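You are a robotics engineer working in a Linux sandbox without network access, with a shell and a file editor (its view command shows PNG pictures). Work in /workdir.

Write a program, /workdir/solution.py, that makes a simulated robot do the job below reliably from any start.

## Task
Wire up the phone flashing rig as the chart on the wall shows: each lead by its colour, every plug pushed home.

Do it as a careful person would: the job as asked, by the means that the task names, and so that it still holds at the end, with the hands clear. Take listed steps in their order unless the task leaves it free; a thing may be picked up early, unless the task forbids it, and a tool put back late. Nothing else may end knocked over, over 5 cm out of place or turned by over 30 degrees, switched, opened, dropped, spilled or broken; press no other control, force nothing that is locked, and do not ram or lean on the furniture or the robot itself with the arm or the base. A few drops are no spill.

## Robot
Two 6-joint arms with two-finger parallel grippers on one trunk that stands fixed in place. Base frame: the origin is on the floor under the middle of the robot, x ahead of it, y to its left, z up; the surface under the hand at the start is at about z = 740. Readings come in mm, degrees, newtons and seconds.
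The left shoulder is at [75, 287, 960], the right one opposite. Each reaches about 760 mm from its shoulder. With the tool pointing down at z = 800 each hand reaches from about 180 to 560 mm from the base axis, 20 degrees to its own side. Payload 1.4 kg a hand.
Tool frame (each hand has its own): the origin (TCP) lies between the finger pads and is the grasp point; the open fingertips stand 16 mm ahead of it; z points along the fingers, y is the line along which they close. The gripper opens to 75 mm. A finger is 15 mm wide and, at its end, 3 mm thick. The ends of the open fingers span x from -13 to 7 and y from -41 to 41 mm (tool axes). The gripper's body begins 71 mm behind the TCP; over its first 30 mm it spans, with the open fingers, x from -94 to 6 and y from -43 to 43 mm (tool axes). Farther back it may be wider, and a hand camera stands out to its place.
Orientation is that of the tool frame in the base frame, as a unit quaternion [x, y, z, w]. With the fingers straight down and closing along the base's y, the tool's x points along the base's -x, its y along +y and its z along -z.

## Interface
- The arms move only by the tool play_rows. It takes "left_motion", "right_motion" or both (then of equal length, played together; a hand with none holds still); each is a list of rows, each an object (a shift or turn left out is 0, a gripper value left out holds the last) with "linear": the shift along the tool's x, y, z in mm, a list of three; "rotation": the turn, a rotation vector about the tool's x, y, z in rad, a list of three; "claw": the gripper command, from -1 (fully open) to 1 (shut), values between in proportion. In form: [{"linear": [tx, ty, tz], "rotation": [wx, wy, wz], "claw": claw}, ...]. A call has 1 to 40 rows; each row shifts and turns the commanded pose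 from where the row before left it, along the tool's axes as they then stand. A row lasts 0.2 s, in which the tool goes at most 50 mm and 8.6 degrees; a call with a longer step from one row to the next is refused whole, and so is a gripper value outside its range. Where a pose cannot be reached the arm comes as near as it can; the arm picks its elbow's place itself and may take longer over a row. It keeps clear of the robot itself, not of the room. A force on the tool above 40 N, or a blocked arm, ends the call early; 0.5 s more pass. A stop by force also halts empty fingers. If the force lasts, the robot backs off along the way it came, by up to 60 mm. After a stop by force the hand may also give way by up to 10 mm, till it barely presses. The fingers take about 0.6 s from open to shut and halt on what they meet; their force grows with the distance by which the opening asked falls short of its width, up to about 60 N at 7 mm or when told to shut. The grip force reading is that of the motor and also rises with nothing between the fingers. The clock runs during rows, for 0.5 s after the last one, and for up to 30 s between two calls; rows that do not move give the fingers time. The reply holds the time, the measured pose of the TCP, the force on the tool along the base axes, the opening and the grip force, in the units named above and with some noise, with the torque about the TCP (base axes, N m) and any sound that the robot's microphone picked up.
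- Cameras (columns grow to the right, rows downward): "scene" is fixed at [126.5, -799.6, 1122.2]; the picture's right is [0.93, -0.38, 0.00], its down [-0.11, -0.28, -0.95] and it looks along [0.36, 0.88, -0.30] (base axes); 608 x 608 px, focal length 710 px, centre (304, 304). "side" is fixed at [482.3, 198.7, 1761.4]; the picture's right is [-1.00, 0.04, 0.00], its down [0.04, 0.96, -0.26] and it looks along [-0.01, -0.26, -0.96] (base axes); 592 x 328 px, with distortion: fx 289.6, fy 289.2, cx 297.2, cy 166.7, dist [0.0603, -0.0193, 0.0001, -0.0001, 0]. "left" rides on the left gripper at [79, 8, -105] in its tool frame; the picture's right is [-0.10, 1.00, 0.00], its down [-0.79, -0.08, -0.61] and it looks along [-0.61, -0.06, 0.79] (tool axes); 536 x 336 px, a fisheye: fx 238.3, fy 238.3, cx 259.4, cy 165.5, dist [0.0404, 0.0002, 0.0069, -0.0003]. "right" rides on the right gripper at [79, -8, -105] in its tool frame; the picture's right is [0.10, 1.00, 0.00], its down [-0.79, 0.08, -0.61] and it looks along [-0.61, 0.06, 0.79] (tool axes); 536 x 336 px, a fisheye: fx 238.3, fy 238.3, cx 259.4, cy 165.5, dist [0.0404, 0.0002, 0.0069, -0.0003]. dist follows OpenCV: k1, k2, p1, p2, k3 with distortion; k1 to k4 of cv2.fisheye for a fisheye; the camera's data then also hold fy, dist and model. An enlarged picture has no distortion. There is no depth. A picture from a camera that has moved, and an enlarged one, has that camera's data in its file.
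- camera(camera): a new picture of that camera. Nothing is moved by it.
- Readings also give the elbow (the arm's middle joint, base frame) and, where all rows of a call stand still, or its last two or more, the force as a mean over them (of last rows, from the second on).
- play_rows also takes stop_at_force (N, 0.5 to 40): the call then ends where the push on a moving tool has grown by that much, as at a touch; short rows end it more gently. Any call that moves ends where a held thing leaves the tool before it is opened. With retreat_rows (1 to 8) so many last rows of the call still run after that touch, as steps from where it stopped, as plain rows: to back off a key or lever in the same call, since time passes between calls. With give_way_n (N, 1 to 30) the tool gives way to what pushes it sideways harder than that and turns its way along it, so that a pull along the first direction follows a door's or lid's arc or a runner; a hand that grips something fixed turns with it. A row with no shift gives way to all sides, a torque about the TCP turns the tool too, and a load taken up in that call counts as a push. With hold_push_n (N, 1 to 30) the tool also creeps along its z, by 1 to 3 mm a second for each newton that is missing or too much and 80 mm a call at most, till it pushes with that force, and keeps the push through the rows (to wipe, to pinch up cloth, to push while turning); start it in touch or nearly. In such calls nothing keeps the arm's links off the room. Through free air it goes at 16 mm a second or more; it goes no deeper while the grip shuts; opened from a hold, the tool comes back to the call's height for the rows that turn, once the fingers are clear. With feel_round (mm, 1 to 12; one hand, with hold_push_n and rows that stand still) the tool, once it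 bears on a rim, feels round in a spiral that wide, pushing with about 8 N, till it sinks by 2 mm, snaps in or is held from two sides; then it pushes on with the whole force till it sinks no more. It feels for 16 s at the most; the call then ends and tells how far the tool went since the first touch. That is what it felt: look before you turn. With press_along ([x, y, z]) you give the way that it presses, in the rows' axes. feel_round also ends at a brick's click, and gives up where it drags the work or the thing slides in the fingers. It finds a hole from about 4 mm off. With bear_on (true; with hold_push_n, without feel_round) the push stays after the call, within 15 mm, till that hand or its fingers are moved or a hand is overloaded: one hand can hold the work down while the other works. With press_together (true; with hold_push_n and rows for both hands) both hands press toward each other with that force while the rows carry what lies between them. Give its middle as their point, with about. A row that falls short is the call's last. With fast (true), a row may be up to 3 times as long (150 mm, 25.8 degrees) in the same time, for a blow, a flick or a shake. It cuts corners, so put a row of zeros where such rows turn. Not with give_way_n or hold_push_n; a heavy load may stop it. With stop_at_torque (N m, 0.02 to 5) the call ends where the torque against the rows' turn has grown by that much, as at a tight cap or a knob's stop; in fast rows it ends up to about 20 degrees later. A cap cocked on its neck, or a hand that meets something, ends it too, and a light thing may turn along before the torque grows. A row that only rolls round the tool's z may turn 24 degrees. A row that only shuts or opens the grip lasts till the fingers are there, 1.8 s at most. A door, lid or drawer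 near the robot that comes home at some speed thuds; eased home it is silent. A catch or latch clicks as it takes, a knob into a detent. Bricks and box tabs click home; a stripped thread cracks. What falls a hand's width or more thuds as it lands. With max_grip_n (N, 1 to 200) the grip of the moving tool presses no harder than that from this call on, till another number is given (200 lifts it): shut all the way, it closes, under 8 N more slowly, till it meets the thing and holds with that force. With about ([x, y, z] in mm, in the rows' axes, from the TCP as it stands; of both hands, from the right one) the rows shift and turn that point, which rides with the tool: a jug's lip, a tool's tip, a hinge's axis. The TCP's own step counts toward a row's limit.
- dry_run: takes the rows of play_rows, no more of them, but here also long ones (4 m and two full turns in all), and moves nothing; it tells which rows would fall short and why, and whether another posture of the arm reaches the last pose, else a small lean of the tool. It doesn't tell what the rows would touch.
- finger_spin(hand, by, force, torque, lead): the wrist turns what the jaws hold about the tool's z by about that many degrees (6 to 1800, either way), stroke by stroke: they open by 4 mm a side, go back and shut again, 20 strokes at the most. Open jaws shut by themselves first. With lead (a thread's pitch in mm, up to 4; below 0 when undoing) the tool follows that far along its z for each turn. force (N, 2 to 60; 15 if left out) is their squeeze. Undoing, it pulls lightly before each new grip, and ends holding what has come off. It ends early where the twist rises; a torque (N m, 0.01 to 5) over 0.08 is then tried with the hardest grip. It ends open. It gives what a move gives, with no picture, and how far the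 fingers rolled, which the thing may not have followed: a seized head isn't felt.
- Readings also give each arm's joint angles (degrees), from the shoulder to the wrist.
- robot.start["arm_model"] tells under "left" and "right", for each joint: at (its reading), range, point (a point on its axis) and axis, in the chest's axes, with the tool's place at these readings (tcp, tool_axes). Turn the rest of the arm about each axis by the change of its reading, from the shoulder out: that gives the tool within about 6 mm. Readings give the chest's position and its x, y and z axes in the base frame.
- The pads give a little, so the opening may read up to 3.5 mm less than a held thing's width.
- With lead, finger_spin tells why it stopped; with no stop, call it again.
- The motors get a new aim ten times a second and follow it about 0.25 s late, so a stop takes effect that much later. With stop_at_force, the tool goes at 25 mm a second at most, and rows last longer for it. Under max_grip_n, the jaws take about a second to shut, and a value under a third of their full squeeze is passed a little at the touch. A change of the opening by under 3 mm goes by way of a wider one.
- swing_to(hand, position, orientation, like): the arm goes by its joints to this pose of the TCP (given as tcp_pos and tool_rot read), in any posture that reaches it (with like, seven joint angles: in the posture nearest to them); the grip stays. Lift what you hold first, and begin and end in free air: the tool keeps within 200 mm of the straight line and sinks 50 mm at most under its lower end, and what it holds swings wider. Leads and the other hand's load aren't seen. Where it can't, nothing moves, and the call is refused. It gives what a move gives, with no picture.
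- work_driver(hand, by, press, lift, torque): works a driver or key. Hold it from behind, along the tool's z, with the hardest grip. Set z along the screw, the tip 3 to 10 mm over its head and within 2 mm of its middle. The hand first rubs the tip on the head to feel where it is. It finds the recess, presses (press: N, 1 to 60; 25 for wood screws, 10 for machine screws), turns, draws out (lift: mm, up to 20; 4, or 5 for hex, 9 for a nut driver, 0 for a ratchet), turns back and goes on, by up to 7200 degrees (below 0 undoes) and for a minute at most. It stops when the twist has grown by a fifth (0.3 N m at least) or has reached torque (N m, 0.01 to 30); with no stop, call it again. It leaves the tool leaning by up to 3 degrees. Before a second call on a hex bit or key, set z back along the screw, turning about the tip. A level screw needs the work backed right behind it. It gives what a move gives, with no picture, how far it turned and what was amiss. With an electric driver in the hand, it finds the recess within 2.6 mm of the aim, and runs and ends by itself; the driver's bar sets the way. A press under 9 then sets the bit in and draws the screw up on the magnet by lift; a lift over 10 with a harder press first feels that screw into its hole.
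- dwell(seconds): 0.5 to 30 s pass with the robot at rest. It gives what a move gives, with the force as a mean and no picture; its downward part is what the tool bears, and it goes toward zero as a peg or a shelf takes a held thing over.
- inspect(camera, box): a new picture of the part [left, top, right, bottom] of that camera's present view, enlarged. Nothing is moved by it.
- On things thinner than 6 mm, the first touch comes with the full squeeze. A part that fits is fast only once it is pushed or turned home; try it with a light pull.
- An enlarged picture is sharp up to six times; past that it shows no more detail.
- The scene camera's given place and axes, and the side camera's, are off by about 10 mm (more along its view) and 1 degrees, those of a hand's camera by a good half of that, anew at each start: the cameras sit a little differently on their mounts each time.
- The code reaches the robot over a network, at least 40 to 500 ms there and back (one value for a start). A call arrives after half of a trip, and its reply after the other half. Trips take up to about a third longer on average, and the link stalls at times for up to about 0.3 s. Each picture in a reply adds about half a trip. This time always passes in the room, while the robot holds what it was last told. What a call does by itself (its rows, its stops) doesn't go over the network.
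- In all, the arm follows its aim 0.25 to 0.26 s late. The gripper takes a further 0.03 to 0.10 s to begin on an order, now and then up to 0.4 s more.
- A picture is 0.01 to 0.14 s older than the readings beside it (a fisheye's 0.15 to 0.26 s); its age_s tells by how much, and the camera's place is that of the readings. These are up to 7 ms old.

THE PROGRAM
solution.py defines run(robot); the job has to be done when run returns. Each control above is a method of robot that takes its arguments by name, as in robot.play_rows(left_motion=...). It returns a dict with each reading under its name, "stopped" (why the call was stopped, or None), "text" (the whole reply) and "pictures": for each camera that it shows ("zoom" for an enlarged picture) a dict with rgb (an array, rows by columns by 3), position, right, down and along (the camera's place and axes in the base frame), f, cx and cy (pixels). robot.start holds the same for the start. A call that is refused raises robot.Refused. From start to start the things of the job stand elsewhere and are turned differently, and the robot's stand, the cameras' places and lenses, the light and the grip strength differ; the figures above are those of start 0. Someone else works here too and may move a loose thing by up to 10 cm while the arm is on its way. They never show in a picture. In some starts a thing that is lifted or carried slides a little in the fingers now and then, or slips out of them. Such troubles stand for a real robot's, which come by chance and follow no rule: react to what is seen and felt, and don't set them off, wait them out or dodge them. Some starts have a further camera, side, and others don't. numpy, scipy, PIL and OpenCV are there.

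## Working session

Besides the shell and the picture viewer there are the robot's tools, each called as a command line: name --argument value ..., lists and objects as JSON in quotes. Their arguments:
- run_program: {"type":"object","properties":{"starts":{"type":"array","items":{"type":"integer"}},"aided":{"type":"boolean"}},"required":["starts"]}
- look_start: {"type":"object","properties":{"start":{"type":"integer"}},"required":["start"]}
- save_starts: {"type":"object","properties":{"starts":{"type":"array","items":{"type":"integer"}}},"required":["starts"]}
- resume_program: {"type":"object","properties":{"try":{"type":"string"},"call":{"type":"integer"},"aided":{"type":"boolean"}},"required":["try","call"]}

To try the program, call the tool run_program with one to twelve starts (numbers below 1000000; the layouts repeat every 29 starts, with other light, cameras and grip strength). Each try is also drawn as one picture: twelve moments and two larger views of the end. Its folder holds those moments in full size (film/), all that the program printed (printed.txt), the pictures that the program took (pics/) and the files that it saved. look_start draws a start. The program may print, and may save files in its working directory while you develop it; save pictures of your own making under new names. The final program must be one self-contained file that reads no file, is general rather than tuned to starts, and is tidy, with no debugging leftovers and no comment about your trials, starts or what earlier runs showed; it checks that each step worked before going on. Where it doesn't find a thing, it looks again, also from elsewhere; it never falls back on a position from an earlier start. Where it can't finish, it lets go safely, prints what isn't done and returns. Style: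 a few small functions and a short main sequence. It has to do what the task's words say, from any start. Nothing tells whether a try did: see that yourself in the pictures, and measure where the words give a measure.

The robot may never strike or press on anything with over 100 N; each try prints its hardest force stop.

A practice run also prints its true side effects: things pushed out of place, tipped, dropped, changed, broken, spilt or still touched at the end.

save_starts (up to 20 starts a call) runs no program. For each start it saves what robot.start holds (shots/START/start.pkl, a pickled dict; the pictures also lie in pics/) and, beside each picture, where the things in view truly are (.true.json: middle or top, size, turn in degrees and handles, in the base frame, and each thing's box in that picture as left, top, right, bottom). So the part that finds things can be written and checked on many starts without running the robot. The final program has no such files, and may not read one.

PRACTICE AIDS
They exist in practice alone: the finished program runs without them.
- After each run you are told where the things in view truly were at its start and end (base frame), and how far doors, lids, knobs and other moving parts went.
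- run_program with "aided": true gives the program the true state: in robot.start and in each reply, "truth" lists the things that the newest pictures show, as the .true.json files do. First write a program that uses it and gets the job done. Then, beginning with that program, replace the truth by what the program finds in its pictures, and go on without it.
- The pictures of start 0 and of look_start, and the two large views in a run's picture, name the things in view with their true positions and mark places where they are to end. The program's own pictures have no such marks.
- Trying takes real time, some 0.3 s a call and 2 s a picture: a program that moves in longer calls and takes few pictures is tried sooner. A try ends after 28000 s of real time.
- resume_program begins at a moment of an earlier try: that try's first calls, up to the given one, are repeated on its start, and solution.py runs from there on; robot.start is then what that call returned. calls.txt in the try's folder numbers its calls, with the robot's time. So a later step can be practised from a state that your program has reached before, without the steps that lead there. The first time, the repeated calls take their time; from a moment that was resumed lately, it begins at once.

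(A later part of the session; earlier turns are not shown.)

```bash
cd /workdir && cat src/c_face.py src/d_calib.py
```

```text
# ---------------------------------------------------------------- seeing the boxes
# A box's frame lies at the foot of its front panel, in the middle: x into the box, y to the left, z up.
PANEL_MIDDLE = np.array([0, 0, 55])


def panel_grid(scale, side=0, rim=0):
    """The points of a panel's picture at so many px a mm, with margins in mm."""
    y, z = np.meshgrid(70 + side - (np.arange(round((140 + 2 * side) * scale)) + 0.5) / scale,
                       110 + rim - (np.arange(round((92 + 2 * rim) * scale)) + 0.5) / scale)
    return np.dstack([0 * y, y, z])


def detail(grey, scale):
    grey = grey.astype(np.float32)
    return cv2.GaussianBlur(grey, (0, 0), max(0.6, 0.25 * scale)) - cv2.GaussianBlur(grey, (0, 0), 2.5 * scale)


def seen_print(picture, place, grid, scale):
    return detail(np.log(picture.sample(apply(place, grid))[..., :2].mean(2) + 25), scale)


def known_print(name, scale):
    ink = np.float32([0, 1, 0.6])[PANELS[name]] * BOXES[name].ink
    return detail(cv2.resize(ink, None, fx=scale / 2, fy=scale / 2,
                             interpolation=cv2.INTER_AREA if scale < 2 else cv2.INTER_LINEAR), scale)


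def search_panel(picture, name, guess, side, rim, variants):
    """Slide a panel's print over the picture, on planes near the guess; gives the best match and its pose."""
    rows, columns = np.nonzero(PANELS[name])
    top, left = rows.min() // 2, columns.min() // 2
    template = known_print(name, 1)[top:rows.max() // 2 + 1, left:columns.max() // 2 + 1]
    grid, best = panel_grid(1, side, rim), (0, guess)
    sight = apply(guess, PANEL_MIDDLE) - picture.pose[:3, 3]
    for farther, roll, yaw in variants:
        place = shifted(guess, sight * farther / sight[0]) @ pose(PANEL_MIDDLE, (roll, 0, yaw)) @ pose(-PANEL_MIDDLE)
        scores = cv2.matchTemplate(seen_print(picture, place, grid, 1), template, cv2.TM_CCOEFF_NORMED)
        _, score, _, (column, row) = cv2.minMaxLoc(scores[top:top + 2 * rim + 1, left:left + 2 * side + 1])
        if score > best[0]:
            best = score, place @ pose((0, side - column, rim - row))
    return best


def patch_corners(name, template):
    """Where the print has 12 mm squares with edges both ways."""
    strength = cv2.cornerMinEigenVal(template, 40)
    trim = cv2.dilate(np.uint8(PANELS[name] == 2), np.ones((25, 25), np.uint8))
    return [(row - 24, column - 24) for row in range(24, 345, 16) for column in range(24, 537, 24)
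            if strength[row, column] > 0.08 * strength.max() and not trim[row // 2, column // 2]]


def match_patches(picture, place, template, corners, reach):
    """Points of the print, and the pixels at which the picture shows them."""
    seen, pairs = seen_print(picture, place, panel_grid(4, reach, reach), 4), []
    for row, column in corners:
        scores = cv2.matchTemplate(seen[row:row + 48 + 8 * reach, column:column + 48 + 8 * reach],
                                   template[row:row + 48, column:column + 48], cv2.TM_CCOEFF_NORMED)
        _, score, _, (x, y) = cv2.minMaxLoc(scores)
        if score > 0.7 and 0 < min(x, y) and max(x, y) < 8 * reach:
            fine = [(a - c) / (2 * (a - 2 * b + c) - 1e-9) for a, b, c in (scores[y, x - 1:x + 2], scores[y - 1:y + 2, x])]
            point = np.array([0, 64 - column / 4, 104 - row / 4])
            pairs.append((point, point + (0, reach - (x + fine[0]) / 4, reach - (y + fine[1]) / 4)))
    points, found = np.reshape(pairs, (-1, 2, 3)).transpose(1, 0, 2)
    return points, picture.project(apply(place, found))


def fit_panel(picture, name, guess, doubt, reaches=(4, 2, 1)):
    """The box's pose from its print, or None. The guess's turn is trusted to within doubt degrees."""
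    template, place = known_print(name, 4), guess
    corners = patch_corners(name, template)
    px_per_mm = picture.data['f'] / np.linalg.norm(guess[:3, 3] - picture.pose[:3, 3])
    for reach in reaches:
        points, pixels = match_patches(picture, place, template, corners, reach)
        if len(points) < 8:
            return None

        def misses(six):
            return (picture.project(apply(guess @ nudge(six), points)) - pixels).ravel() / (0.15 * px_per_mm)
        six, left = settle(misses, twist(inverse(guess) @ place), [100] * 3 + [doubt] * 3)
        place = guess @ nudge(six)
    good = np.hypot(*left.reshape(-1, 2).T) < 2
    picture.note = (int(good.sum()), len(points), len(corners))
    return place if good.sum() >= max(8, 0.6 * len(points)) and np.ptp(points[good, 1]) > 20 else None


def find_panel(picture, name, guess, spread):
    """A rough pose of a box that stands within about spread mm of the guess, or None."""
    depths, yaws = [x for x in range(-108, 109, 12) if abs(x) <= spread], range(-24, 25, 12) if spread > 50 else (-12, 0, 12)
    score, place = search_panel(picture, name, guess, spread + 10, 45, product(depths, (-4, 0, 4), yaws))
    for size in (1, 0.5):
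        steps = [(-size * step, 0, size * step) for step in (7, 2, 6)]
        score, place = search_panel(picture, name, place, 10, 10, product(*steps))
    picture.score = score
    return place if score > 0.45 else None


def panel_outline(name, place, margin):
    half, top = BOXES[name].width / 2 + margin, BOXES[name].height + margin
    return apply(place, [(0, y, z) for y in (-half, half) for z in (15 - margin, top)])


# ---------------------------------------------------------------- calibration
FINGERTIPS = np.array([[3.5, -41.4, 16.0], [3.5, 41.4, 16.0]])
Sighting = namedtuple('Sighting', 'hand joints slack name box')


def rest(hand):
    hand.travel(aimed((370, 400 * hand.sign, 960), 20 * hand.sign, 50))


def see_fingertips(hand):
    """Where the open fingertips show in the hand's camera, against two stretches of wall: x/z and y/z of each."""
    greys = []
    for yaw, tilt in ((15, 60), (30, 70)):
        hand.move(aimed((380, 400 * hand.sign, 980), yaw * hand.sign, tilt))
        picture = hand.picture(hand.enlarge((160, 70, 360, 270)))
        log('tips', hand, picture)
        greys.append(cv2.GaussianBlur(picture.rgb.max(2), (0, 0), 1))
    grey = np.max(greys, axis=0)
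    _, labels, stats, _ = cv2.connectedComponentsWithStats(np.uint8(grey < 0.55 * np.percentile(grey, 70)))
    fingers = np.isin(labels, [i for i in np.unique(labels[-1]) if i and stats[i, cv2.CC_STAT_AREA] > 3000])
    tops = np.where(fingers.any(0), fingers.argmax(0), len(grey))
    tips = []
    for columns in np.array_split(np.arange(len(tops)), 2):
        top = tops[columns].min()
        tips.append((columns[tops[columns] <= top + 2].mean(), top))
    return (np.array(tips) - (picture.data['cx'], picture.data['cy'])) / picture.data['f']


def sight_box(hand, name, guess, spread):
    """Look closely at a box's panel; gives its pose, or None."""
    picture = hand.zoom(panel_outline(name, guess, spread / 2 + 10))
    rough = find_panel(picture, name, guess, spread)
    place = None if rough is None else fit_panel(picture, name, rough, 15)
    log('sight', hand, picture, name, place)
    return place


def view_of(box, yaw=0, tilt=50, lean=0):
    """A pose from which the panel shows just below the fingertips."""
    return box @ aimed(PANEL_MIDDLE, yaw, tilt, lean) @ pose((-9, 0, -120))


def level(place):
    return upright(place[0, 3], place[1, 3], heading(place))


def calibrate(hands, sightings, boxes):
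    """Fit the joints' offsets, the cameras' mounts and the boxes' places to all that was seen."""
    names, middle = sorted({s.name for s in sightings}), pose(PANEL_MIDDLE)

    def misses(values):
        places = {name: upright(*three) for name, three in zip(names, values[24:].reshape(-1, 3))}
        parts = []
        for hand, own in zip(hands, values[:24].reshape(2, 12)):
            mount = hand.nominal_mount @ nudge(own)
            tips = apply(inverse(mount), FINGERTIPS)
            parts.append((tips[:, :2] / tips[:, 2:] - hand.tips).ravel() / 0.002)
            for s in (s for s in sightings if s.hand is hand):
                seen = hand.forward(s.joints + own[6:])[0] @ s.slack @ mount @ s.box
                parts.append(twist(inverse(places[s.name] @ middle) @ seen @ middle) / (2.5, 3, 2, 0.5, 0.7, 0.5))
        return np.concatenate(parts)
    start = [(*twist(inverse(hand.nominal_mount) @ hand.mount), *hand.offsets) for hand in hands]
    start += [(*boxes[name][:2, 3], heading(boxes[name])) for name in names]
    doubts = [9, 9, 9, 0.8, 0.8, 0.8, 1, 1.2, 1.2, 5, 3, 3] * 2 + [1e4] * 3 * len(names)
    values, left = settle(misses, np.concatenate(start), doubts, 4)
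    for hand, own in zip(hands, values[:24].reshape(2, 12)):
        hand.mount, hand.offsets = hand.nominal_mount @ nudge(own), own[6:]
    boxes.update({name: upright(*three) for name, three in zip(names, values[24:].reshape(-1, 3))})


def search_boxes(hand, names):
    """Rough poses of these boxes, from wide pictures."""
    found = {}
    for y in (130, 30, 230):
        hand.move(aimed((380, y * hand.sign, 900), 0, 50))
        picture = hand.look()
        for name in set(names) - set(found):
            place = find_panel(picture, name, upright(500, 255 - 170 * list(BOXES).index(name), 0), 180)
            if place is not None:
                found[name] = level(place)
        if len(found) == len(names):
            return found
    raise Trouble(f'the {" and the ".join(set(names) - set(found))} could not be found')


def survey(hands):
    """Find the four boxes, and calibrate both arms on them."""
    views = ((1, 0, 50, 0, 0), (0, 0, 50, 0, 0), (0, 30, 45, 15, 0), (0, -25, 38, -15, 0), (0, 0, 45, 0, 90),
             (1, -30, 55, 10, 0), (1, 25, 45, -15, 0), (2, -15, 45, 0, 0), (1, -10, 35, 0, 70))
    boxes, sightings = {}, []
    for hand in hands:
        hand.tips = see_fingertips(hand)
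    calibrate(hands, sightings, boxes)
    for hand in hands:
        names = list(BOXES)[::hand.sign][:3]
        boxes.update(search_boxes(hand, [name for name in names if name not in boxes]))
        for index, yaw, tilt, lean, back in views:
            name = names[index]
            hand.move(view_of(boxes[name], yaw * hand.sign, tilt, lean * hand.sign) @ pose((0, 0, -back)))
            place = sight_box(hand, name, boxes[name], 36)
            if place is not None:
                slack = inverse(hand.forward(hand.joints())[0]) @ hand.read_pose()
                sightings.append(Sighting(hand, hand.joints(), slack, name, inverse(hand.pose() @ hand.mount) @ place))
                calibrate(hands, sightings, boxes)
        rest(hand)
    return boxes
```

```bash
cd /workdir && cat src/e_plug.py src/f_plan.py src/g_find.py
```

```text
# ---------------------------------------------------------------- seeing the plugs
# A plug's frame lies in the middle of its body's front: x along the metal tip, y across its width, z up.
Kind = namedtuple('Kind', 'width height length tip')
BARREL, USB_A, USB_C, LEAD = Kind(11, 11, 28, 10), Kind(17, 10, 27, 10), Kind(14, 9, 27, 7), Kind(4.5, 4.5, 0, 0)
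OCTAGON = np.array([(np.cos(angle), np.sin(angle)) for angle in np.linspace(0, 2 * np.pi, 9)])
COLOURS = {'red', 'orange', 'white', 'green'}


def strength(rgb, colour):
    """How strongly each pixel shows a lead's colour."""
    r, g, b = np.moveaxis(rgb.astype(np.float32), -1, 0)
    amber = np.minimum(r - g, g - b)
    return {'red': r - 2 * g + b, 'orange': 1.2 * amber + np.minimum(0.8 * r, 4 * amber), 'white': np.minimum(r, b),
            'green': 2 * (g - np.maximum(r, b))}[colour].clip(0)


def disc(size):
    return cv2.getStructuringElement(cv2.MORPH_ELLIPSE, (size, size))


def block(near, far, half, low, high):
    return np.array(list(product((near, far), (-half, half), (low, high))), float)


class Plan:
    """The table as a picture shows it, seen from above at 1 px a mm, with a map for each lead's colour."""
    LEVEL = TABLE + 5

    def __init__(self, picture, solids, middle, half):
        self.corner, self.eye = np.subtract(middle[:2], half), picture.pose[:3, 3]
        x, y = np.meshgrid(*(low + np.arange(2.0 * size) for low, size in zip(self.corner, half)))
        points = np.dstack([x, y, np.full_like(x, self.LEVEL)])
        rgb, clear = picture.sample(points), np.ones(picture.rgb.shape[:2], np.uint8)
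        for place, corners in solids:
            inside = apply(place, np.linspace(corners[:, None], corners[None], 5).reshape(-1, 3))
            inside = inside[apply(inverse(picture.pose), inside)[:, 2] > 20]
            if len(inside):
                cv2.fillConvexPoly(clear, cv2.convexHull(np.int32(picture.project(inside))), 0)
        self.seen = (cv2.remap(clear, np.float32(picture.project(points)), None, cv2.INTER_NEAREST) > 0) & (rgb.max(2) > 45)
        wood = np.where(self.seen[..., None], rgb, np.median(rgb[self.seen], axis=0) if self.seen.any() else 0)
        wood = cv2.medianBlur(np.uint8(wood), 45)
        self.maps = {colour: self.seen * np.float32(np.clip(
            2.5 * (strength(rgb, colour) - strength(wood, colour)) / (wood[..., 0] + 10.0) - 0.25, 0, 1)) for colour in COLOURS}
        self.rgb = rgb

    def plugs(self, colour, kind):
        """Rough poses of the plugs of that colour and about that shape."""
        bridged = cv2.morphologyEx(self.maps[colour], cv2.MORPH_CLOSE, disc(17))
        shade, found = np.pad(np.where(cv2.dilate(self.others(colour), disc(5)) > 0.4, bridged, self.maps[colour]), 50), []
        thick = cv2.morphologyEx(shade, cv2.MORPH_OPEN, disc(9))
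        _, _, stats, middles = cv2.connectedComponentsWithStats(np.uint8(thick > 0.35))
        for column, row in np.int32(middles[1:][stats[1:, cv2.CC_STAT_AREA] > 70]):
            window, middle = shade[row - 48:row + 49, column - 48:column + 49], self.corner + (column - 50, row - 50)
            slant = (middle - self.eye[:2]) / (self.eye[2] - self.LEVEL)
            scores = np.array([cv2.matchTemplate(window, stencil(kind, yaw, slant), cv2.TM_CCORR) for yaw in range(0, 360, 6)])
            turn, y, x = np.unravel_index(scores.argmax(), scores.shape)
            plug = upright(*middle + (x - 12, y - 12), 6 * turn, TABLE + kind.height / 2) @ pose((kind.length / 2, 0, 0))
            if scores.max() > (0.5 if self.shows(plug) else 0.62) and all(distance(plug, other) > 15 for other in found):
                found.append(plug)
        return found

    def others(self, colour):
        return np.max([self.maps[other] for other in COLOURS - {colour}], axis=0)

    def read(self, shade, points):
        return cv2.remap(np.float32(shade), np.float32(points[None, :, :2] - self.corner), None, cv2.INTER_LINEAR)[0]

    def shows(self, plug):
        return self.read(self.seen, around(plug, 25)).all()

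    def clutter(self, colours, place, near, far, half, height=0):
        """The area in mm2 that leads of these colours, at this height, cover of a strip along a place's x."""
        points = apply(place, list(product(np.arange(near, far), np.arange(-half, half), [0])))
        points += (points - self.eye) * height / (self.eye[2] - self.LEVEL - height)
        return sum(np.sum(self.read(self.maps[colour], points) > 0.5) for colour in colours)

    def strands(self, colour):
        """Poses on a lead of this colour, about every 20 mm."""
        points, found = self.corner + np.argwhere(self.maps[colour] > 0.6)[:, ::-1], []
        for middle in points[::10]:
            patch = points[np.linalg.norm(points - middle, axis=1) < 12]
            (thin, long), axes = np.linalg.eigh(np.cov(patch.T, bias=True))
            place = upright(*patch.mean(0), np.degrees(np.arctan2(*axes[::-1, 1])), TABLE + LEAD.height / 2)
            if thin < 4 and long > 35 and all(distance(place, other) > 18 for other in found):
                found.append(place)
        return found


def stencil(kind, yaw, slant):
    """Weights that answer to a plug's body with its lead behind it and none of its colour beside or before it."""
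    def shadow(corners):
        points, mask = apply(upright(0, 0, yaw, 0) @ pose((kind.length / 2, 0, 0)), corners), np.zeros((73, 73), np.uint8)
        cv2.fillConvexPoly(mask, cv2.convexHull(np.int32(16 * (points[:, :2] + points[:, 2:] * slant + 36))), 1, shift=4)
        return mask
    body, lead = shadow(body_corners(kind)), shadow(block(-kind.length - 16, -kind.length, 1.5, 0, 0))
    core, spine = cv2.erode(body, np.ones((3, 3))), shadow(block(-60, 0, 2.5, 0, 0))
    ring = cv2.dilate(body, np.ones((11, 11))) > cv2.dilate(body, np.ones((3, 3))) + cv2.dilate(spine, np.ones((5, 5)))
    parts = ((0.1, core), (0.6, core > spine), (0.3, lead > body), (-0.6, ring), (-0.3, shadow(block(8, 18, 4, 0, 0)) > body))
    return np.float32(sum(weight * part / max(part.sum(), 1) for weight, part in parts))


def around(plug, margin):
    return apply(plug, block(-14 - margin, margin - 14, margin, -6, 6))


def section(kind):
    """The closed outline of a body's cross-section, the top first."""
    half, top = kind.width / 2, kind.height / 2
    roof = np.array([(half, top - 0.7), (half - 0.7, top), (0.7 - half, top), (-half, top - 0.7)])
    return 5.75 * OCTAGON if kind == BARREL else np.r_[roof, -roof, roof[:1]]


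def body_corners(kind):
    return np.array([(x, y, z) for x in (-0.3, 0.3 - kind.length) for y, z in section(kind)[1:]])


def match_outline(picture, colour, kind, place, reach):
    """Points on the rim of the plug's body, the outward ways from them, and the pixels where its colour ends."""
    corners = body_corners(kind)
    pixels = picture.project(apply(place, corners))
    px_per_mm = picture.data['f'] / np.linalg.norm(place[:3, 3] - picture.pose[:3, 3])
    hull, points, normals = cv2.convexHull(np.float32(pixels), returnPoints=False).ravel(), [], []
    for a, b in zip(hull, np.roll(hull, -1)):
        (dx, dy), length = pixels[b] - pixels[a], np.linalg.norm(pixels[b] - pixels[a])
        for part in np.arange(0.7, length / px_per_mm - 0.6, 0.7) * px_per_mm / length:
            points.append(corners[a] + part * (corners[b] - corners[a]))
            normals.append((dy / length, -dx / length))
    points, normals = np.array(points), np.array(normals)
    steps = np.arange(-reach - 0.3, reach + 0.3, 0.05) * px_per_mm
    lines = picture.project(apply(place, points))[:, None] + steps[:, None] * normals[:, None]
    shade = cv2.GaussianBlur(strength(picture.rgb, colour), (0, 0), 1)
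    profiles = cv2.remap(shade, np.float32(lines), None, cv2.INTER_LINEAR, borderMode=cv2.BORDER_REPLICATE)
    drops = cv2.blur(profiles[:, :-12] - profiles[:, 12:], (3, 1))
    sharp = drops.max(1) > 0.3 * np.percentile(drops.max(1), 75) + 4
    ends = lines[np.arange(len(lines)), drops.argmax(1) + 6]
    picture.debug = ends[sharp]
    return points[sharp], normals[sharp], ends[sharp], px_per_mm, len(points)


def fit_plug(pictures, colour, kind, guess, doubts, reaches=(4, 2, 1, 1), slack=0.6):
    """The plug's pose from its outline, and the share of the outline that fits. The doubts are those of the guess.
    Shade and gloss may widen or narrow each outline a little, and each picture may be off by its slack."""
    middle, values = pose((-kind.length / 2, 0, 0)), np.zeros(6 + 4 * len(pictures))

    def placed(values):
        return guess @ middle @ nudge(values) @ inverse(middle)

    def misses(values):
        return np.concatenate([
            (((picture.project(apply(placed(values), points)) - ends) / px_per_mm + own[:2] + own[2:] * normals) * normals).sum(1)
            for picture, (points, normals, ends, px_per_mm, _), own in zip(pictures, matches, values[6:].reshape(-1, 4))]) / 0.25
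    for reach in reaches:
        matches = [match_outline(picture, colour, kind, placed(values), reach) for picture in pictures]
        if any(len(points) < 10 for points, *_ in matches):
            return guess, 0
        values, left = settle(misses, values, np.r_[doubts, [slack, slack, slack / 2, slack / 2] * len(pictures)] / 4, 5)
    return placed(values), np.sum(np.abs(left) < 2) / sum(count for *_, count in matches)


def plug_edges(kind):
    """Short pieces of the edges that show from behind a held plug: its rear face, its front's top, its sleeve's end."""
    pieces = []
    for x, rim in ((0.5 - kind.length, section(kind)), (-0.5, section(kind)[1:4]), (-kind.length - 11, 2.8 * OCTAGON)):
        for a, b in zip(rim, rim[1:]):
            ends = np.linspace((x, *a), (x, *b), round(np.linalg.norm(b - a) / 3.5) + 1)
            pieces += [np.linspace(c, d, 6)[1:-1] for c, d in zip(ends, ends[1:])]
    return np.array(pieces)


def fit_held(pictures, kind, guess):
    """The pose of the plug between the fingers, where it may sit higher or lower and pitched, and how well that fits.
    The pictures show it against different backgrounds; only edges that are in all of them count."""
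    images = [cv2.GaussianBlur(np.log(np.float32(picture.rgb) + 20), (0, 0), 1) for picture in pictures]
    pieces, rear = plug_edges(kind), pose((-kind.length, 0, 0))

    def fitness(place):
        pixels = pictures[0].project(apply(place, pieces))
        along = pixels[:, -1:] - pixels[:, :1]
        across = 3 * along[..., ::-1] * (1, -1) / np.linalg.norm(along, axis=2, keepdims=True)
        sides = np.array([[cv2.remap(image, np.float32(pixels + side * across), None, cv2.INTER_LINEAR) for image in images]
                          for side in (-1, 1)])
        return np.tanh(np.linalg.norm(np.mean(sides[0] - sides[1], axis=2), axis=2).min(0) / 0.25).mean()
    best = np.zeros(3)
    for steps in (((-0.5, 0.5), np.arange(-7, 7.1, 0.4), np.arange(-33, 33.1, 1.5)), np.outer((0.3, 0.15, 0.5), np.arange(-2, 3))):
        tries = best + list(product(*steps))
        places = [guess @ rear @ pose((0, y, z), (0, pitch, 0)) @ inverse(rear) for y, z, pitch in tries]
        scores = np.array([fitness(place) for place in places]) - 0.006 * np.minimum(np.abs(tries[:, 2]), 15)
        best = tries[scores.argmax()]
    return places[scores.argmax()], scores.max()


# ---------------------------------------------------------------- planning
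# The wall chart, in the order of work: a lead that is plugged in at both ends hangs over the table as a loop,
# so the plugs that would lie under a loop come before it. A socket's gap is what shows between it and a plug that is home.
Socket = namedtuple('Socket', 'label colour kind box y z gap')
CHART = (Socket('meter OUT', 'orange', BARREL, 'meter', -33, 35.5, 0.6),
         Socket('meter IN', 'red', BARREL, 'meter', 33, 35.5, 0.4),
         Socket('supply DC', 'red', BARREL, 'supply', 37, 35.5, 0.4),
         Socket('cradle BATTERY', 'orange', BARREL, 'cradle', 36.7, 25.5, 0.7),
         Socket('flasher POWER', 'white', USB_C, 'flasher', 35, 35.5, 1.2),
         Socket('flasher DATA', 'green', USB_A, 'flasher', -35, 35.5, 1.2),
         Socket('cradle PHONE', 'green', USB_C, 'cradle', -23.8, 63.3, 1.9),
         Socket('supply USB', 'white', USB_A, 'supply', -37, 35.5, 1.5))
HOISTS = {'flasher POWER': (-130, -90, 275), 'flasher DATA': (-70, -90, 330)}  # from the socket
Solid = namedtuple('Solid', 'place corners')
STAND = Solid(upright(0, 0, 0), block(-200, 165, 400, 0, 125))
Grasp = namedtuple('Grasp', 'tilt skew lean flipped')


def gripper(gap):
    """Points on the outside of the gripper, its wrist and its camera, in the tool's frame."""
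    sections = ((16, -7, 3), (5, -18, 5), (-6, -29, 7), (-28, -51, 16), (-55, -94, 27), (-71, -94, 27))
    fingers = [(x, side * (gap / 2 + thick), z) for z, far, thick in sections for x in np.linspace(6, far, 4) for side in (-1, 1)]
    return np.array(fingers + list(product((6, -44, -94), (-45, 0, 45), (-72, -101, -180)))
                    + list(product((72, 102), (-22, 0, 22), (-103, -135))))


def clearance(points, solids):
    """How far these points stay from the nearest solid."""
    gaps = []
    for place, corners in solids:
        local = apply(inverse(place), points)
        gaps.append(np.maximum(corners.min(0) - local, local - corners.max(0)).max(1).min())
    return min(gaps)


def hold(kind, grasp):
    """The tool's pose in the frame of a plug that lies on the table: its lower fingertip just reaches the table."""
    tilt, skew, lean, flipped = grasp
    back = 14 + 6 * tilt / 45 * (-1 if flipped else 1)
    rise = (kind.width / 2 + 3) * abs(np.sin(np.radians(lean))) - kind.height / 2
    return aimed((-back, 0, rise), skew + 180 * flipped, tilt, lean) @ pose((-min(6, tilt / 2), 0, -16))


def opening(kind, grasp):
    return kind.width + 9 + 0.4 * abs(grasp.skew)


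GRASPS = sorted((Grasp(*values) for values in product((45, 38, 25, 10, -10), (0, 10, -10, 20, -20), (0, 12, -12), (0, 1))
                 if not (values[3] and values[0] > 10)),
                key=lambda grasp: 3 * (45 - grasp.tilt) + abs(grasp.skew) + abs(grasp.lean) ** 2 / 6 + 30 * grasp.flipped)
PLUGGING_GRASPS = [grasp for grasp in GRASPS if grasp.tilt >= 38]
MOVING_GRASPS = sorted(GRASPS, key=PLUGGING_GRASPS.__contains__)
TOWING_GRASPS = [grasp for grasp in MOVING_GRASPS if not grasp.lean]


def partner(socket):
    """The socket for the other end of the same lead."""
    return next(other for other in CHART if other.colour == socket.colour and other != socket)


class Rig:
    """What is known of the bench."""

    def __init__(self, hands, boxes):
        self.hands, self.boxes, self.hints = hands, boxes, {colour: [] for colour in COLOURS}
        self.filled = {}  # the sockets that have a plug, and whether it is known to be home
        self.moved = []  # where plugs lay that had to be moved

    def place(self, socket):
        return self.boxes[socket.box] @ pose((0, socket.y, socket.z))

    def outward(self, socket):
        """1 if the socket lies to the left of its partner, else -1."""
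        return np.sign(self.place(socket)[1, 3] - self.place(partner(socket))[1, 3])

    def solids(self, margin=0):
        boxes = [Solid(self.boxes[name], block(-margin, box.depth + margin, box.width / 2 + margin, 0, box.height + margin))
                 for name, box in BOXES.items()]
        return boxes + [Solid(self.place(socket), block(-45 - margin, 0, 9 + margin, -6 - margin, 6 + margin))
                        for socket in self.filled]

    def hoists(self, socket):
        """Where the socket's plug is hoisted to on its way, if at all."""
        wanted = socket.label in HOISTS and partner(socket) not in self.filled
        return [pose(self.place(socket)[:3, 3] + HOISTS[socket.label], (0, 0, -20))] if wanted else []

    def pluggers(self, socket):
        """The hands that can put a plug into this socket, the one on its side first."""
        places = [self.place(socket) @ pose((-back, 0, 0)) for back in (-10, 70)] + self.hoists(socket)
        goals = [place @ hold(socket.kind, GRASPS[0]) for place in places]
        near, far = sorted(self.hands, key=lambda hand: -hand.sign * self.place(socket)[1, 3])
        return [near, far] if far.margin(*goals) > 15 else [near]

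    def grasps(self, hands, kind, plug, choices, room=7):
        """The ways in which these hands can take the plug, the best first."""
        solids = self.solids() + [STAND]
        for grasp in choices:
            goal = plug @ hold(kind, grasp)
            if clearance(apply(goal, gripper(opening(kind, grasp))), solids) > room:
                margins = [hand.margin(goal, shifted(goal, (0, 0, CLEAR - goal[2, 3]))) for hand in hands]
                if max(margins) > room - 1:
                    yield hands[np.argmax(np.minimum(margins, 20))], grasp

    def call(self, hand):
        """Clear the other hand away for this one."""
        for other in self.hands:
            if other is not hand and other.pose()[1, 3] * other.sign < 380:
                rest(other)
        return hand


# ---------------------------------------------------------------- finding a plug on the table
LOOKOUTS = list(product((430, 300), (380, 190, 0, -190, -380)))


def look_down(rig, socket, x, y):
    """Look at the table from above this place, and note the plugs that lie there."""
    goal = aimed((np.clip(x, 270, 440), np.clip(y, -420, 420), 930), 0, 0)
    able = [hand for hand in rig.pluggers(socket) if hand.margin(goal) > 15] or rig.hands
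    hand = rig.call(max(able, key=lambda hand: hand.sign * y))
    hand.travel(goal)
    if hand.reading('finger_gap') < 70:
        hand.grip(75)
    picture = hand.look()
    plan, seen = Plan(picture, rig.solids(6), (400, picture.pose[1, 3]), (220, 220)), {}
    for colour in COLOURS:
        seen[colour] = [plug for plug in plan.plugs(colour, BARREL if colour in ('red', 'orange') else USB_C) if plug[0, 3] > 228]
        rig.hints[colour] = seen[colour] + [hint for hint in rig.hints[colour] if not plan.shows(hint)
                                            and all(distance(hint, plug) > 50 for plug in seen[colour])]
    log('over', hand, picture, seen)
    return hand, plan, seen[socket.colour]


def flat(plug):
    return upright(plug[0, 3], plug[1, 3], heading(plug), plug[2, 3])


def examine(rig, hand, socket, rough):
    """Look closely at a plug: its pose if it fits the socket, else None."""
    picture = hand.zoom(around(rough, 45))
    plan, fits = Plan(picture, rig.solids(3), rough[:, 3], (70, 70)), []
    kinds = {end.kind for end in (socket, partner(socket)) if end not in rig.filled}
    for kind in kinds:
        for plug in plan.plugs(socket.colour, kind):
            if distance(plug, rough) < 40:
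                plug, share = fit_plug([picture], socket.colour, kind, plug, (4, 4, 2, 2, 2, 8), slack=0.6 if len(kinds) == 1 else 0.1)
                fits.append((share, kind, plug))
    share, kind, plug = max(fits, key=lambda fit: fit[0], default=(0, None, None))
    log('examine', hand, picture, socket, plug)
    note('examine', hand.side, [(round(float(f[0]), 2), f[1].width) for f in fits], None if plug is None else twist(plug))
    return flat(plug) if share > 0.4 and kind == socket.kind else None


def find_plug(rig, socket):
    """A loose plug for the socket and the plan round it: looked for where one was last seen, then all over the table.
    Of two like plugs the socket gets the one on its own side, so that the lead is not wound round the others."""
    own, far = rig.place(socket)[1, 3], rig.place(partner(socket))[1, 3]
    side, choosy = rig.outward(socket), socket.kind == BARREL and partner(socket) not in rig.filled

    def likely(plugs):
        return [plug for plug in sorted(plugs, key=lambda plug: -side * plug[1, 3])
                if not choosy or side * (plug[1, 3] - (own + far) / 2) > -60]
    lookouts, tried = sorted(LOOKOUTS, key=lambda spot: abs(spot[1] - own - 150 * side) - spot[0] / 10), []
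    while lookouts:
        hints = [hint for hint in likely(rig.hints[socket.colour]) if all(distance(hint, other) > 30 for other in tried)]
        tried += hints[:1]
        hand, plan, seen = look_down(rig, socket, *(hints[0][:2, 3] if hints else lookouts.pop(0)))
        for rough in likely(seen):
            plug = examine(rig, hand, socket, rough) if distance(rough, hand.pose(), 2) < 170 else None
            if plug is not None:
                return plug, plan
    raise Trouble('its plug was not found')
```

```bash
cd /workdir && cat src/h_take.py src/i_insert.py src/x_main.py src/y_log.py
```

```text
# ---------------------------------------------------------------- taking a plug

def squared(held):
    """A plug's pose in the tool's frame once the shutting fingers have centred it and turned it square to them."""
    along, across = held[:3, 0] * (1, 0, 1), (0, np.sign(held[1, 1]), 0)
    along /= np.linalg.norm(along)
    return np.r_[np.c_[along, across, np.cross(along, across), apply(held, (-17, 0, 0)) * (1, 0, 1) + 17 * along], [[0, 0, 0, 1]]]


def holds(hand, kind):
    return -3.6 < hand.reading('finger_gap') - kind.width < 0.5


def crowded(plan, colour, kind, place):
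    """Whether another lead lies or hangs where the fingers would come down."""
    return any(plan.clutter(COLOURS - {colour}, place, -34, -6, kind.width / 2 + 9, height) > 25 for height in (0, 15, 30))


def sight_plug(rig, hand, socket, plug, tool):
    """Come down over the plug, and see from two heights where it lies."""
    hand.travel(raised(plug @ tool, 70), 5)
    high = hand.zoom(around(plug, 40))
    log('high', hand, high, socket, plug)
    seen = Plan(high, rig.solids(), plug[:, 3], (70, 70)).plugs(socket.colour, socket.kind)
    seen, guess, found = [other for other in seen if distance(other, plug) < 25], plug, None
    if seen:
        found, eye = apply(inverse(plug), [seen[0][:3, 3], high.pose[:3, 3]])
        guess = plug @ pose(found - (found - eye) * np.clip(found[0], -14, 6) / (found - eye)[0])
    hand.move(raised(guess @ tool, 24), 2)
    low = hand.zoom(around(guess, 24))
    log('low', hand, low, socket, guess)
    fitted, share = fit_plug([high, low], socket.colour, socket.kind, guess, (2.5, 6, 5, 3, 3, 4), (5, 3, 2, 1))
    note('found', found, 'guess', twist(guess)[:3], 'fit', twist(fitted), share)
    if share < 0.35 and not seen:
        raise Trouble('the plug no longer shows where it lay')
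    return flat(fitted) if share >= 0.35 else plug


def part_leads(hand, goal, height):
    """Come down with shut fingers to this height and open them there, so that no other lead gets between them."""
    gap = hand.reading('finger_gap')
    hand.move(raised(goal, 45), 4)
    hand.grip(0)
    hand.move(raised(goal, height + 10), 2)
    hand.move(raised(goal, height), 1.2, tries=3)
    note('part', twist(inverse(goal) @ hand.pose()), hand.reading('force'))
    log('part', hand, hand.zoom(apply(hand.pose(), block(-30, 30, 30, 10, 10))))
    hand.grip(gap)


def pinch(hand, goal, gap):
    """Lower the fingertips lightly onto the table, and shut them toward this gap."""
    hand.move(raised(goal, 13), 1.2)
    for height in (7, 3, -1, -4):
        if hand.reading('force')[2] < 6:
            hand.move(raised(goal, height), tries=1)
    note('down', twist(inverse(goal) @ hand.pose()), hand.reading('force'))
    log('down', hand, hand.zoom(apply(hand.pose(), block(-30, 30, 30, 10, 10))))
    hand.grip(gap)
    note('gap', hand.reading('finger_gap'), hand.reading('force'))


def let_go(hand):
    hand.grip(min(75, hand.reading('finger_gap') + 14))
    hand.move(raised(hand.pose(), 50), step=10, tries=1)


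def set_down(hand, goal):
    hand.move(raised(goal, 22), 4, 15, 3)
    for height in (10, 4):
        hand.move(raised(goal, height), tries=1)
    let_go(hand)


def free_spots(rig, socket, plug, plan, least):
    """Bare places on the table, at least so far off, from which the plug is easy to take, the nearest first."""
    anchor, hands, steps = rig.place(partner(socket)), rig.pluggers(socket), range(-120, 121, 20)
    for x, y, turn in sorted(product(steps, steps, (0, 25, -25, 50, -50)), key=np.linalg.norm):
        spot = shifted(plug, (x, y, 0)) @ pose(turn=(0, 0, turn))
        if (np.hypot(x, y) > least and spot[0, 3] > 260 and plan.shows(spot)
                and rig.boxes['flasher'][1, 3] - 90 < spot[1, 3] < rig.boxes['meter'][1, 3] + 150
                and (partner(socket) not in rig.filled or distance(spot, anchor) < max(400, distance(plug, anchor)))
                and clearance(around(spot, 20), rig.solids()) > 25 and plan.clutter(COLOURS - {socket.colour}, spot, -45, 10, 26, 15) < 10
                and any(rig.grasps(hands, socket.kind, spot, PLUGGING_GRASPS[:3], 15))):
            yield spot


def tows(rig, socket, plug, plan):
    """Holds on a plug's lead, and where to draw them so that it follows away from the boxes. A plugged-in end stays slack."""
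    anchor, found = rig.place(partner(socket)), []
    for place in plan.strands(socket.colour):
        reach = distance(place, plug)
        end = shifted(place, (place - plug)[:3, 3] * (40, 40, 0) / reach - (60, 0, 0))
        slack = partner(socket) not in rig.filled or distance(place, anchor) > reach + 40 and distance(end, anchor) + 1.5 * reach < 430
        if slack and 35 < reach < 220 and end[0, 3] > 240:
            found.append((reach + 80 * sum(crowded(plan, socket.colour, LEAD, spot) for spot in (place, end)), place, end))
    return [(place, end) for _, place, end in sorted(found, key=lambda item: item[0])]


def moving_grasps(rig, kind, place, ends):
    """Ways to take a plug or a lead at this place and put it at one of these ends: the hand, its grasp and the end."""
    hands = sorted(rig.hands, key=lambda hand: -hand.sign * place[1, 3])
    for room in (12, 4):
        for hand, grasp in islice(rig.grasps(hands, kind, place, TOWING_GRASPS if kind == LEAD else MOVING_GRASPS, room), 6):
            for end in ends:
                if any(rig.grasps([hand], kind, end, [grasp], 10)):
                    yield hand, grasp, end


def relays(rig, socket, plug, plan, least):
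    """Ways to move a plug into the open, the best first: by its body to a free spot, else by its lead."""
    choices = [(socket.kind, plug, list(islice(free_spots(rig, socket, plug, plan, least), 12)))]
    if clearance(around(plug, 20), rig.solids()) < 50:
        choices += [(LEAD, place, [end]) for place, end in tows(rig, socket, plug, plan)]
    for kind, place, ends in choices:
        for way in islice(moving_grasps(rig, kind, place, ends), 1):
            yield kind, place, *way


def relay(rig, socket, plug, plan):
    """Move a plug that lies awkwardly, in another way if it has stayed put before; tells whether there was a way to."""
    tried = sum(distance(plug, other) < 15 for other in rig.moved)
    ways = list(islice(relays(rig, socket, plug, plan, 35 + 25 * (tried % 3)), tried + 1))
    if not ways:
        note('no relay')
        return False
    kind, place, hand, grasp, end = ways[tried % len(ways)]
    note('relay', hand.side, kind.width, twist(inverse(plug) @ place), grasp, 'to', twist(end @ inverse(place) @ plug), tried)
    start = place @ hold(kind, grasp)
    rig.moved.append(plug)
    rig.call(hand).grip(opening(kind, grasp) + 3)
    hand.travel(raised(start, 60), 4)
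    if crowded(plan, socket.colour, kind, place):
        part_leads(hand, start, kind.height + 2)
    pinch(hand, start, 0.7 * kind.width)
    goal = end @ inverse(place) @ hand.pose()
    hand.move(raised(hand.pose(), 20), step=8, tries=1)
    set_down(hand, goal)
    rig.hints[socket.colour].append(end @ inverse(place) @ plug)
    return True


def reach_plug(rig, socket, failures):
    """The plug for this socket, a hand and a grasp for it, and whether other leads are in the way.
    A plug that cannot be taken where it lies, or has given trouble there, is moved first."""
    for moves in range(4):
        plug, plan = find_plug(rig, socket)
        way = next(rig.grasps(rig.pluggers(socket), socket.kind, plug, PLUGGING_GRASPS), None)
        hemmed = crowded(plan, socket.colour, socket.kind, plug)
        awkward = way is None or not moves and failures + hemmed >= 2
        note('way', way and (way[0].side, tuple(way[1])), 'clutter', plan.clutter(COLOURS - {socket.colour}, plug, -28, -8, socket.kind.width / 2 + 7), 'over', hemmed)
        if not (awkward and moves < 3 and relay(rig, socket, plug, plan)):
            break
    if way is None:
        raise Trouble('its plug lies out of reach')
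    return plug, *way, hemmed


# ---------------------------------------------------------------- plugging in

def resight(rig, hand, name, reaches):
    """Update a box's pose from a new picture of its panel; tells whether the panel showed."""
    picture = hand.zoom(panel_outline(name, rig.boxes[name], 5))
    place = fit_panel(picture, name, rig.boxes[name], 2, reaches)
    log('panel', hand, picture, name, place)
    note('panel', None if place is None else twist(inverse(rig.boxes[name]) @ place), getattr(picture, 'note', 0))
    if place is not None:
        rig.boxes[name] = place
    return place is not None


def track_box(rig, hand, name):
    """Make sure from a safe height where the box stands, as someone may have moved it."""
    if resight(rig, hand, name, (12, 4, 2)):
        return
    for back in (0, 90):
        hand.move(shifted(hand.pose(), (-back, 0, 0)), step=12, tries=1)
        rough = find_panel(hand.look(), name, level(rig.boxes[name]), 110)
        place = None if rough is None else sight_box(hand, name, level(rough), 36)
        note('refound', None if place is None else twist(inverse(rig.boxes[name]) @ place))
        if place is not None:
            rig.boxes[name] = level(place)
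            return
    raise Trouble(f'the {name} cannot be seen')


def before(rig, socket, held, gap, rise=0, aside=0):
    """The tool's pose with the held plug's tip at this gap from the socket, aimed a little upward as the wrist gives under a push."""
    return rig.place(socket) @ pose((-gap, aside, rise), (0, -2.5, 0)) @ pose((-socket.kind.tip, 0, 0)) @ inverse(held)


def state(what, rig, hand, socket, held):
    note(what, twist(inverse(rig.place(socket)) @ hand.pose() @ held), hand.reading('force'), hand.reading('torque'), hand.reading('finger_gap'))


def carry(rig, hand, socket, held):
    """Take the held plug to above its socket. It may be hoisted on the way: that draws the lead's other end
    out from under the leads that are already plugged in, which it would otherwise hook."""
    hand.move(raised(hand.pose(), 60), step=10, tries=1)
    state('lifted', rig, hand, socket, held)
    log('lifted', hand, hand.look())
    inward = (before(rig, socket, held, 120) - hand.pose())[:2, 3]
    way = [shifted(hand.pose(), (*inward * min(1, 60 / np.linalg.norm(inward)), CLEAR - hand.pose()[2, 3]))]
    way += [place @ inverse(held) for place in rig.hoists(socket)]
    goal = before(rig, socket, held, 45)
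    for place in way + [shifted(goal, (0, 0, CLEAR - goal[2, 3]))]:
        hand.move(place, step=12, tries=2)
        state('way', rig, hand, socket, held)
        if not holds(hand, socket.kind):
            raise Trouble('the plug slipped')
    log('above', hand, hand.look())


def check_hold(rig, hand, socket, held):
    """The plug's pose in the tool's frame, as the camera now shows it."""
    pictures, tip = [], np.array([socket.kind.tip, 0, 0])
    box = hand.box_round(around(hand.pose() @ held, 20))
    for rise in (16, -5):
        hand.move(before(rig, socket, held, 30, rise), 4)
        if not holds(hand, socket.kind):
            raise Trouble('the plug slipped')
        pictures.append(Picture(hand.enlarge(box), hand.mount))
        log('held', hand, hand.picture(pictures[-1].data), tuple(socket.kind), held)
    seen, score = fit_held(pictures, socket.kind, held)
    change = inverse(held) @ seen
    note('held', twist(change), score)
    if score > 0.4:
        held = held @ (change if abs(twist(change)[4]) > 6 else pose(apply(change, tip) - tip))
    if not 32 < np.degrees(np.arcsin(held[2, 0])) < 62:
        raise Trouble('the plug has turned in the fingers')
    return held


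def press(rig, hand, socket, forces):
    """Push the held plug along its socket with one force after another till it snaps in, and let up; tells whether it snapped."""
    place, start, snapped = rig.place(socket), hand.pose(), False
    for force in forces:
        hand.exert(force * place[:3, 0], place[:3, 3])
        snapped = hand.heard('snap')
        note('press', force, snapped, twist(inverse(start) @ hand.pose()), hand.reading('force'), hand.reading('torque'))
        if snapped or distance(start, hand.pose()) > 10:
            break
    for _ in range(4):
        if np.linalg.norm(hand.reading('force')) > 3.5:
            hand.exert(np.zeros(3), place[:3, 3])
            note('let up', twist(inverse(start) @ hand.pose()), hand.reading('force'), hand.reading('torque'))
    return snapped


def line_up(rig, hand, socket, held, aside):
    """Bring the held plug's tip up to its socket, by sight, as the joints have play that the readings do not show.
    The aim is a little high, because a tip that meets the panel slides down it."""
    sighted = False
    for reaches, gaps in (((8, 3, 1), (18, 12, 10)), ((3, 1), (8, 6, 5)), ((3, 1), (3.5, 2))):
        sighted |= resight(rig, hand, socket.box, reaches)
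        for gap in gaps:
            hand.move(before(rig, socket, held, gap, 2, aside), tries=1)
    if not sighted:
        raise Trouble('the socket cannot be seen')
    for _ in range(3):
        _, y, z = apply(inverse(rig.place(socket)) @ hand.pose() @ held, (socket.kind.tip, 0, 0))
        if abs(y - aside) > 0.6 or abs(z - 2) > 1.5:
            hand.move(before(rig, socket, held, 1.5, 2, aside), tries=1)


def sunk(rig, hand, socket, held):
    """How far the held plug's tip shows to be behind the panel, and how far off the socket's axis."""
    if not resight(rig, hand, socket.box, (8, 3, 1)):
        return 0, 0
    x, y, z = apply(inverse(rig.place(socket)) @ hand.pose() @ held, (-17, 0, 0))
    note('entered', True, x + 17 + socket.kind.tip, y, z)
    return x + 17 + socket.kind.tip, np.hypot(y, z)


def release(rig, hand, socket):
    hand.grip(socket.kind.width + 12)
    hand.move(shifted(hand.pose(), rig.place(socket)[:3, :3] @ (-15, 0, 50)), step=15, tries=1)


def insert(rig, hand, socket, held):
    """Line the held plug up with its socket, feel it in and push it home; tells whether it was heard to snap in."""
    track_box(rig, hand, socket.box)
    hand.travel(before(rig, socket, held, 40, 16), 6)
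    for aside in (0, 0, 1.2, -1.2):
        held = check_hold(rig, hand, socket, held)
        line_up(rig, hand, socket, held, aside)
        note(f'[cp{CALLS[0]}]'); state('near', rig, hand, socket, held)
        way = rig.place(socket)[:3, 0] @ hand.pose()[:3, :3]
        sank = 'sank' in str(hand.play([{}] * 5, hold_push_n=12, feel_round=3, press_along=way.tolist()))
        note('felt', hand.reading('force'), hand.reply.get('heard'), str(hand.reply['stopped'])[30:70], [line[-20:] for line in hand.reply['text'].splitlines() if 'first touch' in line])
        snapped = hand.heard('snap') or press(rig, hand, socket, (10, 16, 20, 24) if sank else (10,))
        state('after', rig, hand, socket, held)
        depth, off = (np.inf, 0) if snapped or sank else sunk(rig, hand, socket, held)
        if depth > 1.5 and off < 4:
            release(rig, hand, socket)
            return snapped
        log('failed', hand, hand.zoom(around(hand.pose() @ held, 25)), socket, held)
        held = held @ pose((-np.clip(depth - 1.5, 0, 5), 0, 0))
        hand.move(shifted(hand.pose(), -20 * rig.place(socket)[:3, 0]), step=8, tries=1)
    raise Trouble('the plug would not go in')


def connect(rig, socket, failures):
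    """Fetch the socket's plug and plug it in; if that fails, lay it back on the table."""
    plug, hand, grasp, hemmed = reach_plug(rig, socket, failures)
    tool = hold(socket.kind, grasp)
    rig.call(hand).grip(opening(socket.kind, grasp))
    source = sight_plug(rig, hand, socket, plug, tool) @ tool
    if hemmed:
        part_leads(hand, source, socket.kind.height + 2)
    pinch(hand, source, 0)
    source = hand.pose()
    if not holds(hand, socket.kind):
        let_go(hand)
        raise Trouble('the fingers did not shut on the plug as they should')
    try:
        carry(rig, hand, socket, squared(inverse(tool)))
        rig.filled[socket] = insert(rig, hand, socket, squared(inverse(tool)))
    except Trouble as trouble:
        note('trouble in insert', trouble, hand.reading('finger_gap'), hand.reading('force'))
        log('trouble', hand, hand.look())
        if hand.reading('finger_gap') > 1:
            hand.travel(raised(source, 60))
            set_down(hand, source)
        raise
    if not rig.filled[socket]:
        secure(rig, socket)


def seen_seated(rig, hand, socket):
    """The pose of the plug in the socket's frame, as seen from two sides, or None if none shows there."""
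    pictures = []
    for yaw in (25, -25, 0):
        if len(pictures) < 2:
            hand.travel(rig.place(socket) @ aimed((-35, 0, 75), yaw, 35), 6)
            if hand.reading('finger_gap') < 70:
                hand.grip(75)
            track_box(rig, hand, socket.box)
            if resight(rig, hand, socket.box, (2, 1)):
                picture = hand.zoom(around(rig.place(socket), 24))
                log('seat', hand, picture, socket, rig.place(socket))
                pictures.append(Picture(picture.data, inverse(rig.place(socket)) @ picture.pose))
    if not pictures:
        raise Trouble('the socket cannot be seen')
    plug, share = fit_plug(pictures, socket.colour, socket.kind, pose(), (12, 6, 6, 40, 20, 20), (8, 4, 2, 1, 1), 0.8)
    note('seat', socket.label, twist(plug), share, 'proud', -plug[0, 3] - socket.gap)
    return plug if share > 0.35 else None


def reseat(rig, hand, socket, proud):
    """Grip a plug that stands out of its socket by so many mm, and push it home."""
    goal = rig.place(socket) @ pose((-proud - socket.gap, 0, 0)) @ hold(socket.kind, GRASPS[0])
    hand.grip(socket.kind.width + 14)
    hand.move(shifted(goal, (0, 0, 25)), 2)
    hand.move(shifted(goal, (0, 0, 8)), tries=1)
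    hand.move(goal, 1.5, tries=3)
    hand.grip(0)
    note('reseat', proud, hand.reading('finger_gap'))
    if holds(hand, socket.kind):
        press(rig, hand, socket, (10, 16, 20, 24) if proud > 2.5 else (7, 12))
    release(rig, hand, socket)


def secure(rig, socket):
    """Look whether the socket's plug is there and home, and push it again if it stands out."""
    hand = rig.call(rig.pluggers(socket)[0])
    for pushes in range(3):
        plug = seen_seated(rig, hand, socket)
        if plug is None:
            del rig.filled[socket]
            return
        proud = -plug[0, 3] - socket.gap
        rig.filled[socket] = proud < 1 + 0.3 * pushes
        if rig.filled[socket] or pushes == 2:
            return
        reseat(rig, hand, socket, proud)


# ---------------------------------------------------------------- the job

def free_hands(hands):
    """Open both hands and take them clear of the work."""
    for hand in hands:
        for step in (lambda: hand.grip(min(75, hand.reading('finger_gap') + 14)), lambda: rest(hand)):
            try:
                step()
            except Trouble as trouble:
                print(trouble)


def attempt(rig, step, socket, *more):
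    """Do a step at a socket; if it goes wrong, let go and tell so."""
    note('=====', socket.label if step is connect else 'check ' + socket.label, rig.hands[0].robot.clock())
    try:
        step(rig, socket, *more)
        return True
    except Trouble as trouble:
        note('TROUBLE', trouble)
        free_hands(rig.hands)
        return False


def wire(rig):
    """Fill the sockets, look them all over, and do again what is amiss."""
    failures = dict.fromkeys(CHART, 0)
    for _ in range(3):
        for socket, _ in product(CHART, range(3)):
            if socket not in rig.filled and not attempt(rig, connect, socket, failures[socket]):
                failures[socket] += 1
        for socket in sorted(rig.filled, key=lambda socket: rig.place(socket)[1, 3]):
            attempt(rig, secure, socket)
        if all(map(rig.filled.get, CHART)):
            return


def run(robot):
    robot = Counted(robot)
    hands, rig = (Hand(robot, 'left'), Hand(robot, 'right')), None
    try:
        rig = Rig(hands, survey(hands))
        wire(rig)
    except (Trouble, robot.Refused, TimeoutError) as trouble:
        print(f'Stopped: {trouble}')
    finally:
        robot.limit = 1e9
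        dump(robot, cal=[(h.mount, h.offsets) for h in hands])
    free_hands(hands)
    missing = [f'{socket.colour} lead to {socket.label}' for socket in CHART if rig is None or not rig.filled.get(socket)]
    print(f'Not done: {", ".join(missing)}.' if missing else 'All four leads are plugged in as the chart shows.')


import time
T0 = time.time()
LOG = []
CALLS = [0]


class Counted:
    def __init__(self, robot):
        self.robot, self.start, self.Refused, self.t, self.limit = robot, robot.start, robot.Refused, 0, 1900

    def clock(self):
        import time
        return f't={self.t} real={time.time() - T0:.0f} cpu={time.process_time():.0f}'

    def __getattr__(self, name):
        def call(**options):
            CALLS[0] += 1
            if self.t > self.limit: raise TimeoutError('dev time limit')
            reply = getattr(self.robot, name)(**options)
            self.t = reply.get('t', self.t)
            if reply.get('stopped') and 'sank' not in reply['stopped']: note('STOP', CALLS[0], reply['stopped'][:110])
            if reply.get('heard') and 'feel_round' not in options: note('HEARD', CALLS[0], reply['heard'])
            return reply
        return call


def log(tag, hand, picture, *more):
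    more = tuple(m.label if isinstance(m, Socket) else m for m in more)
    LOG.append(dict(tag=tag, side=hand.side, data=dict(picture.data, rgb=cv2.imencode('.jpg', picture.rgb[..., ::-1], [cv2.IMWRITE_JPEG_QUALITY, 98, cv2.IMWRITE_JPEG_SAMPLING_FACTOR, cv2.IMWRITE_JPEG_SAMPLING_FACTOR_444])[1]), pose=picture.pose, joints=picture.joints, tool=picture.tool, call=CALLS[0], truth=hand.reply.get('truth'),
                    true=hand.pose(), gap=hand.reading('finger_gap'), more=more, note=getattr(picture, 'note', None), score=getattr(picture, 'score', None)))
    if tag not in ('tips', 'sight', 'panel', 'over'): note(f'[{len(LOG) - 1} {tag}]')


def checkpoint(rig, **more):
    import pickle
    if 'socket' in more: more['socket'] = more['socket'][0]
    pickle.dump(dict(cal=[(h.mount, h.offsets) for h in rig.hands], boxes=rig.boxes,
                     filled={s.label: v for s, v in rig.filled.items()}, hints=rig.hints, **more), open(f'cp{CALLS[0]}.pkl', 'wb'))
    note(f'[cp{CALLS[0]}]')


def restore(robot, run, call):
    import pickle
    D = pickle.load(open(f'/workdir/runs/{run}/cp{call}.pkl', 'rb'))
    robot = Counted(robot)
    robot.start, CALLS[0] = pickle.load(open(f'/workdir/runs/{run}/log.pkl', 'rb'))['start'], call
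    hands = Hand(robot, 'left'), Hand(robot, 'right')
    reply = robot.dwell(seconds=.5)
    for h, (m, o) in zip(hands, D['cal']):
        h.mount, h.offsets, h.reply = m, o, reply
    rig = Rig(hands, D['boxes'])
    rig.filled, rig.hints = {s: D['filled'][s.label] for s in CHART if s.label in D['filled']}, D['hints']
    if 'socket' in D: D['socket'] = [s for s in CHART if s.label == D['socket']][0]
    if 'hand' in D: D['hand'] = hands[D['hand'] == 'right']
    return rig, D


def dump(robot, **more):
    import pickle
    pickle.dump(dict(log=LOG, start=robot.start, **more), open('log.pkl', 'wb'))


def note(*what):
    with np.printoptions(precision=1, suppress=True, linewidth=220), open('notes.txt', 'a') as file:
        print(*[round(float(w), 2) if isinstance(w, (float, np.floating)) else w for w in what], file=file, end=' ' if str(what[0])[0] == '[' and len(what) == 1 and isinstance(what[0], str) else '\n')
```

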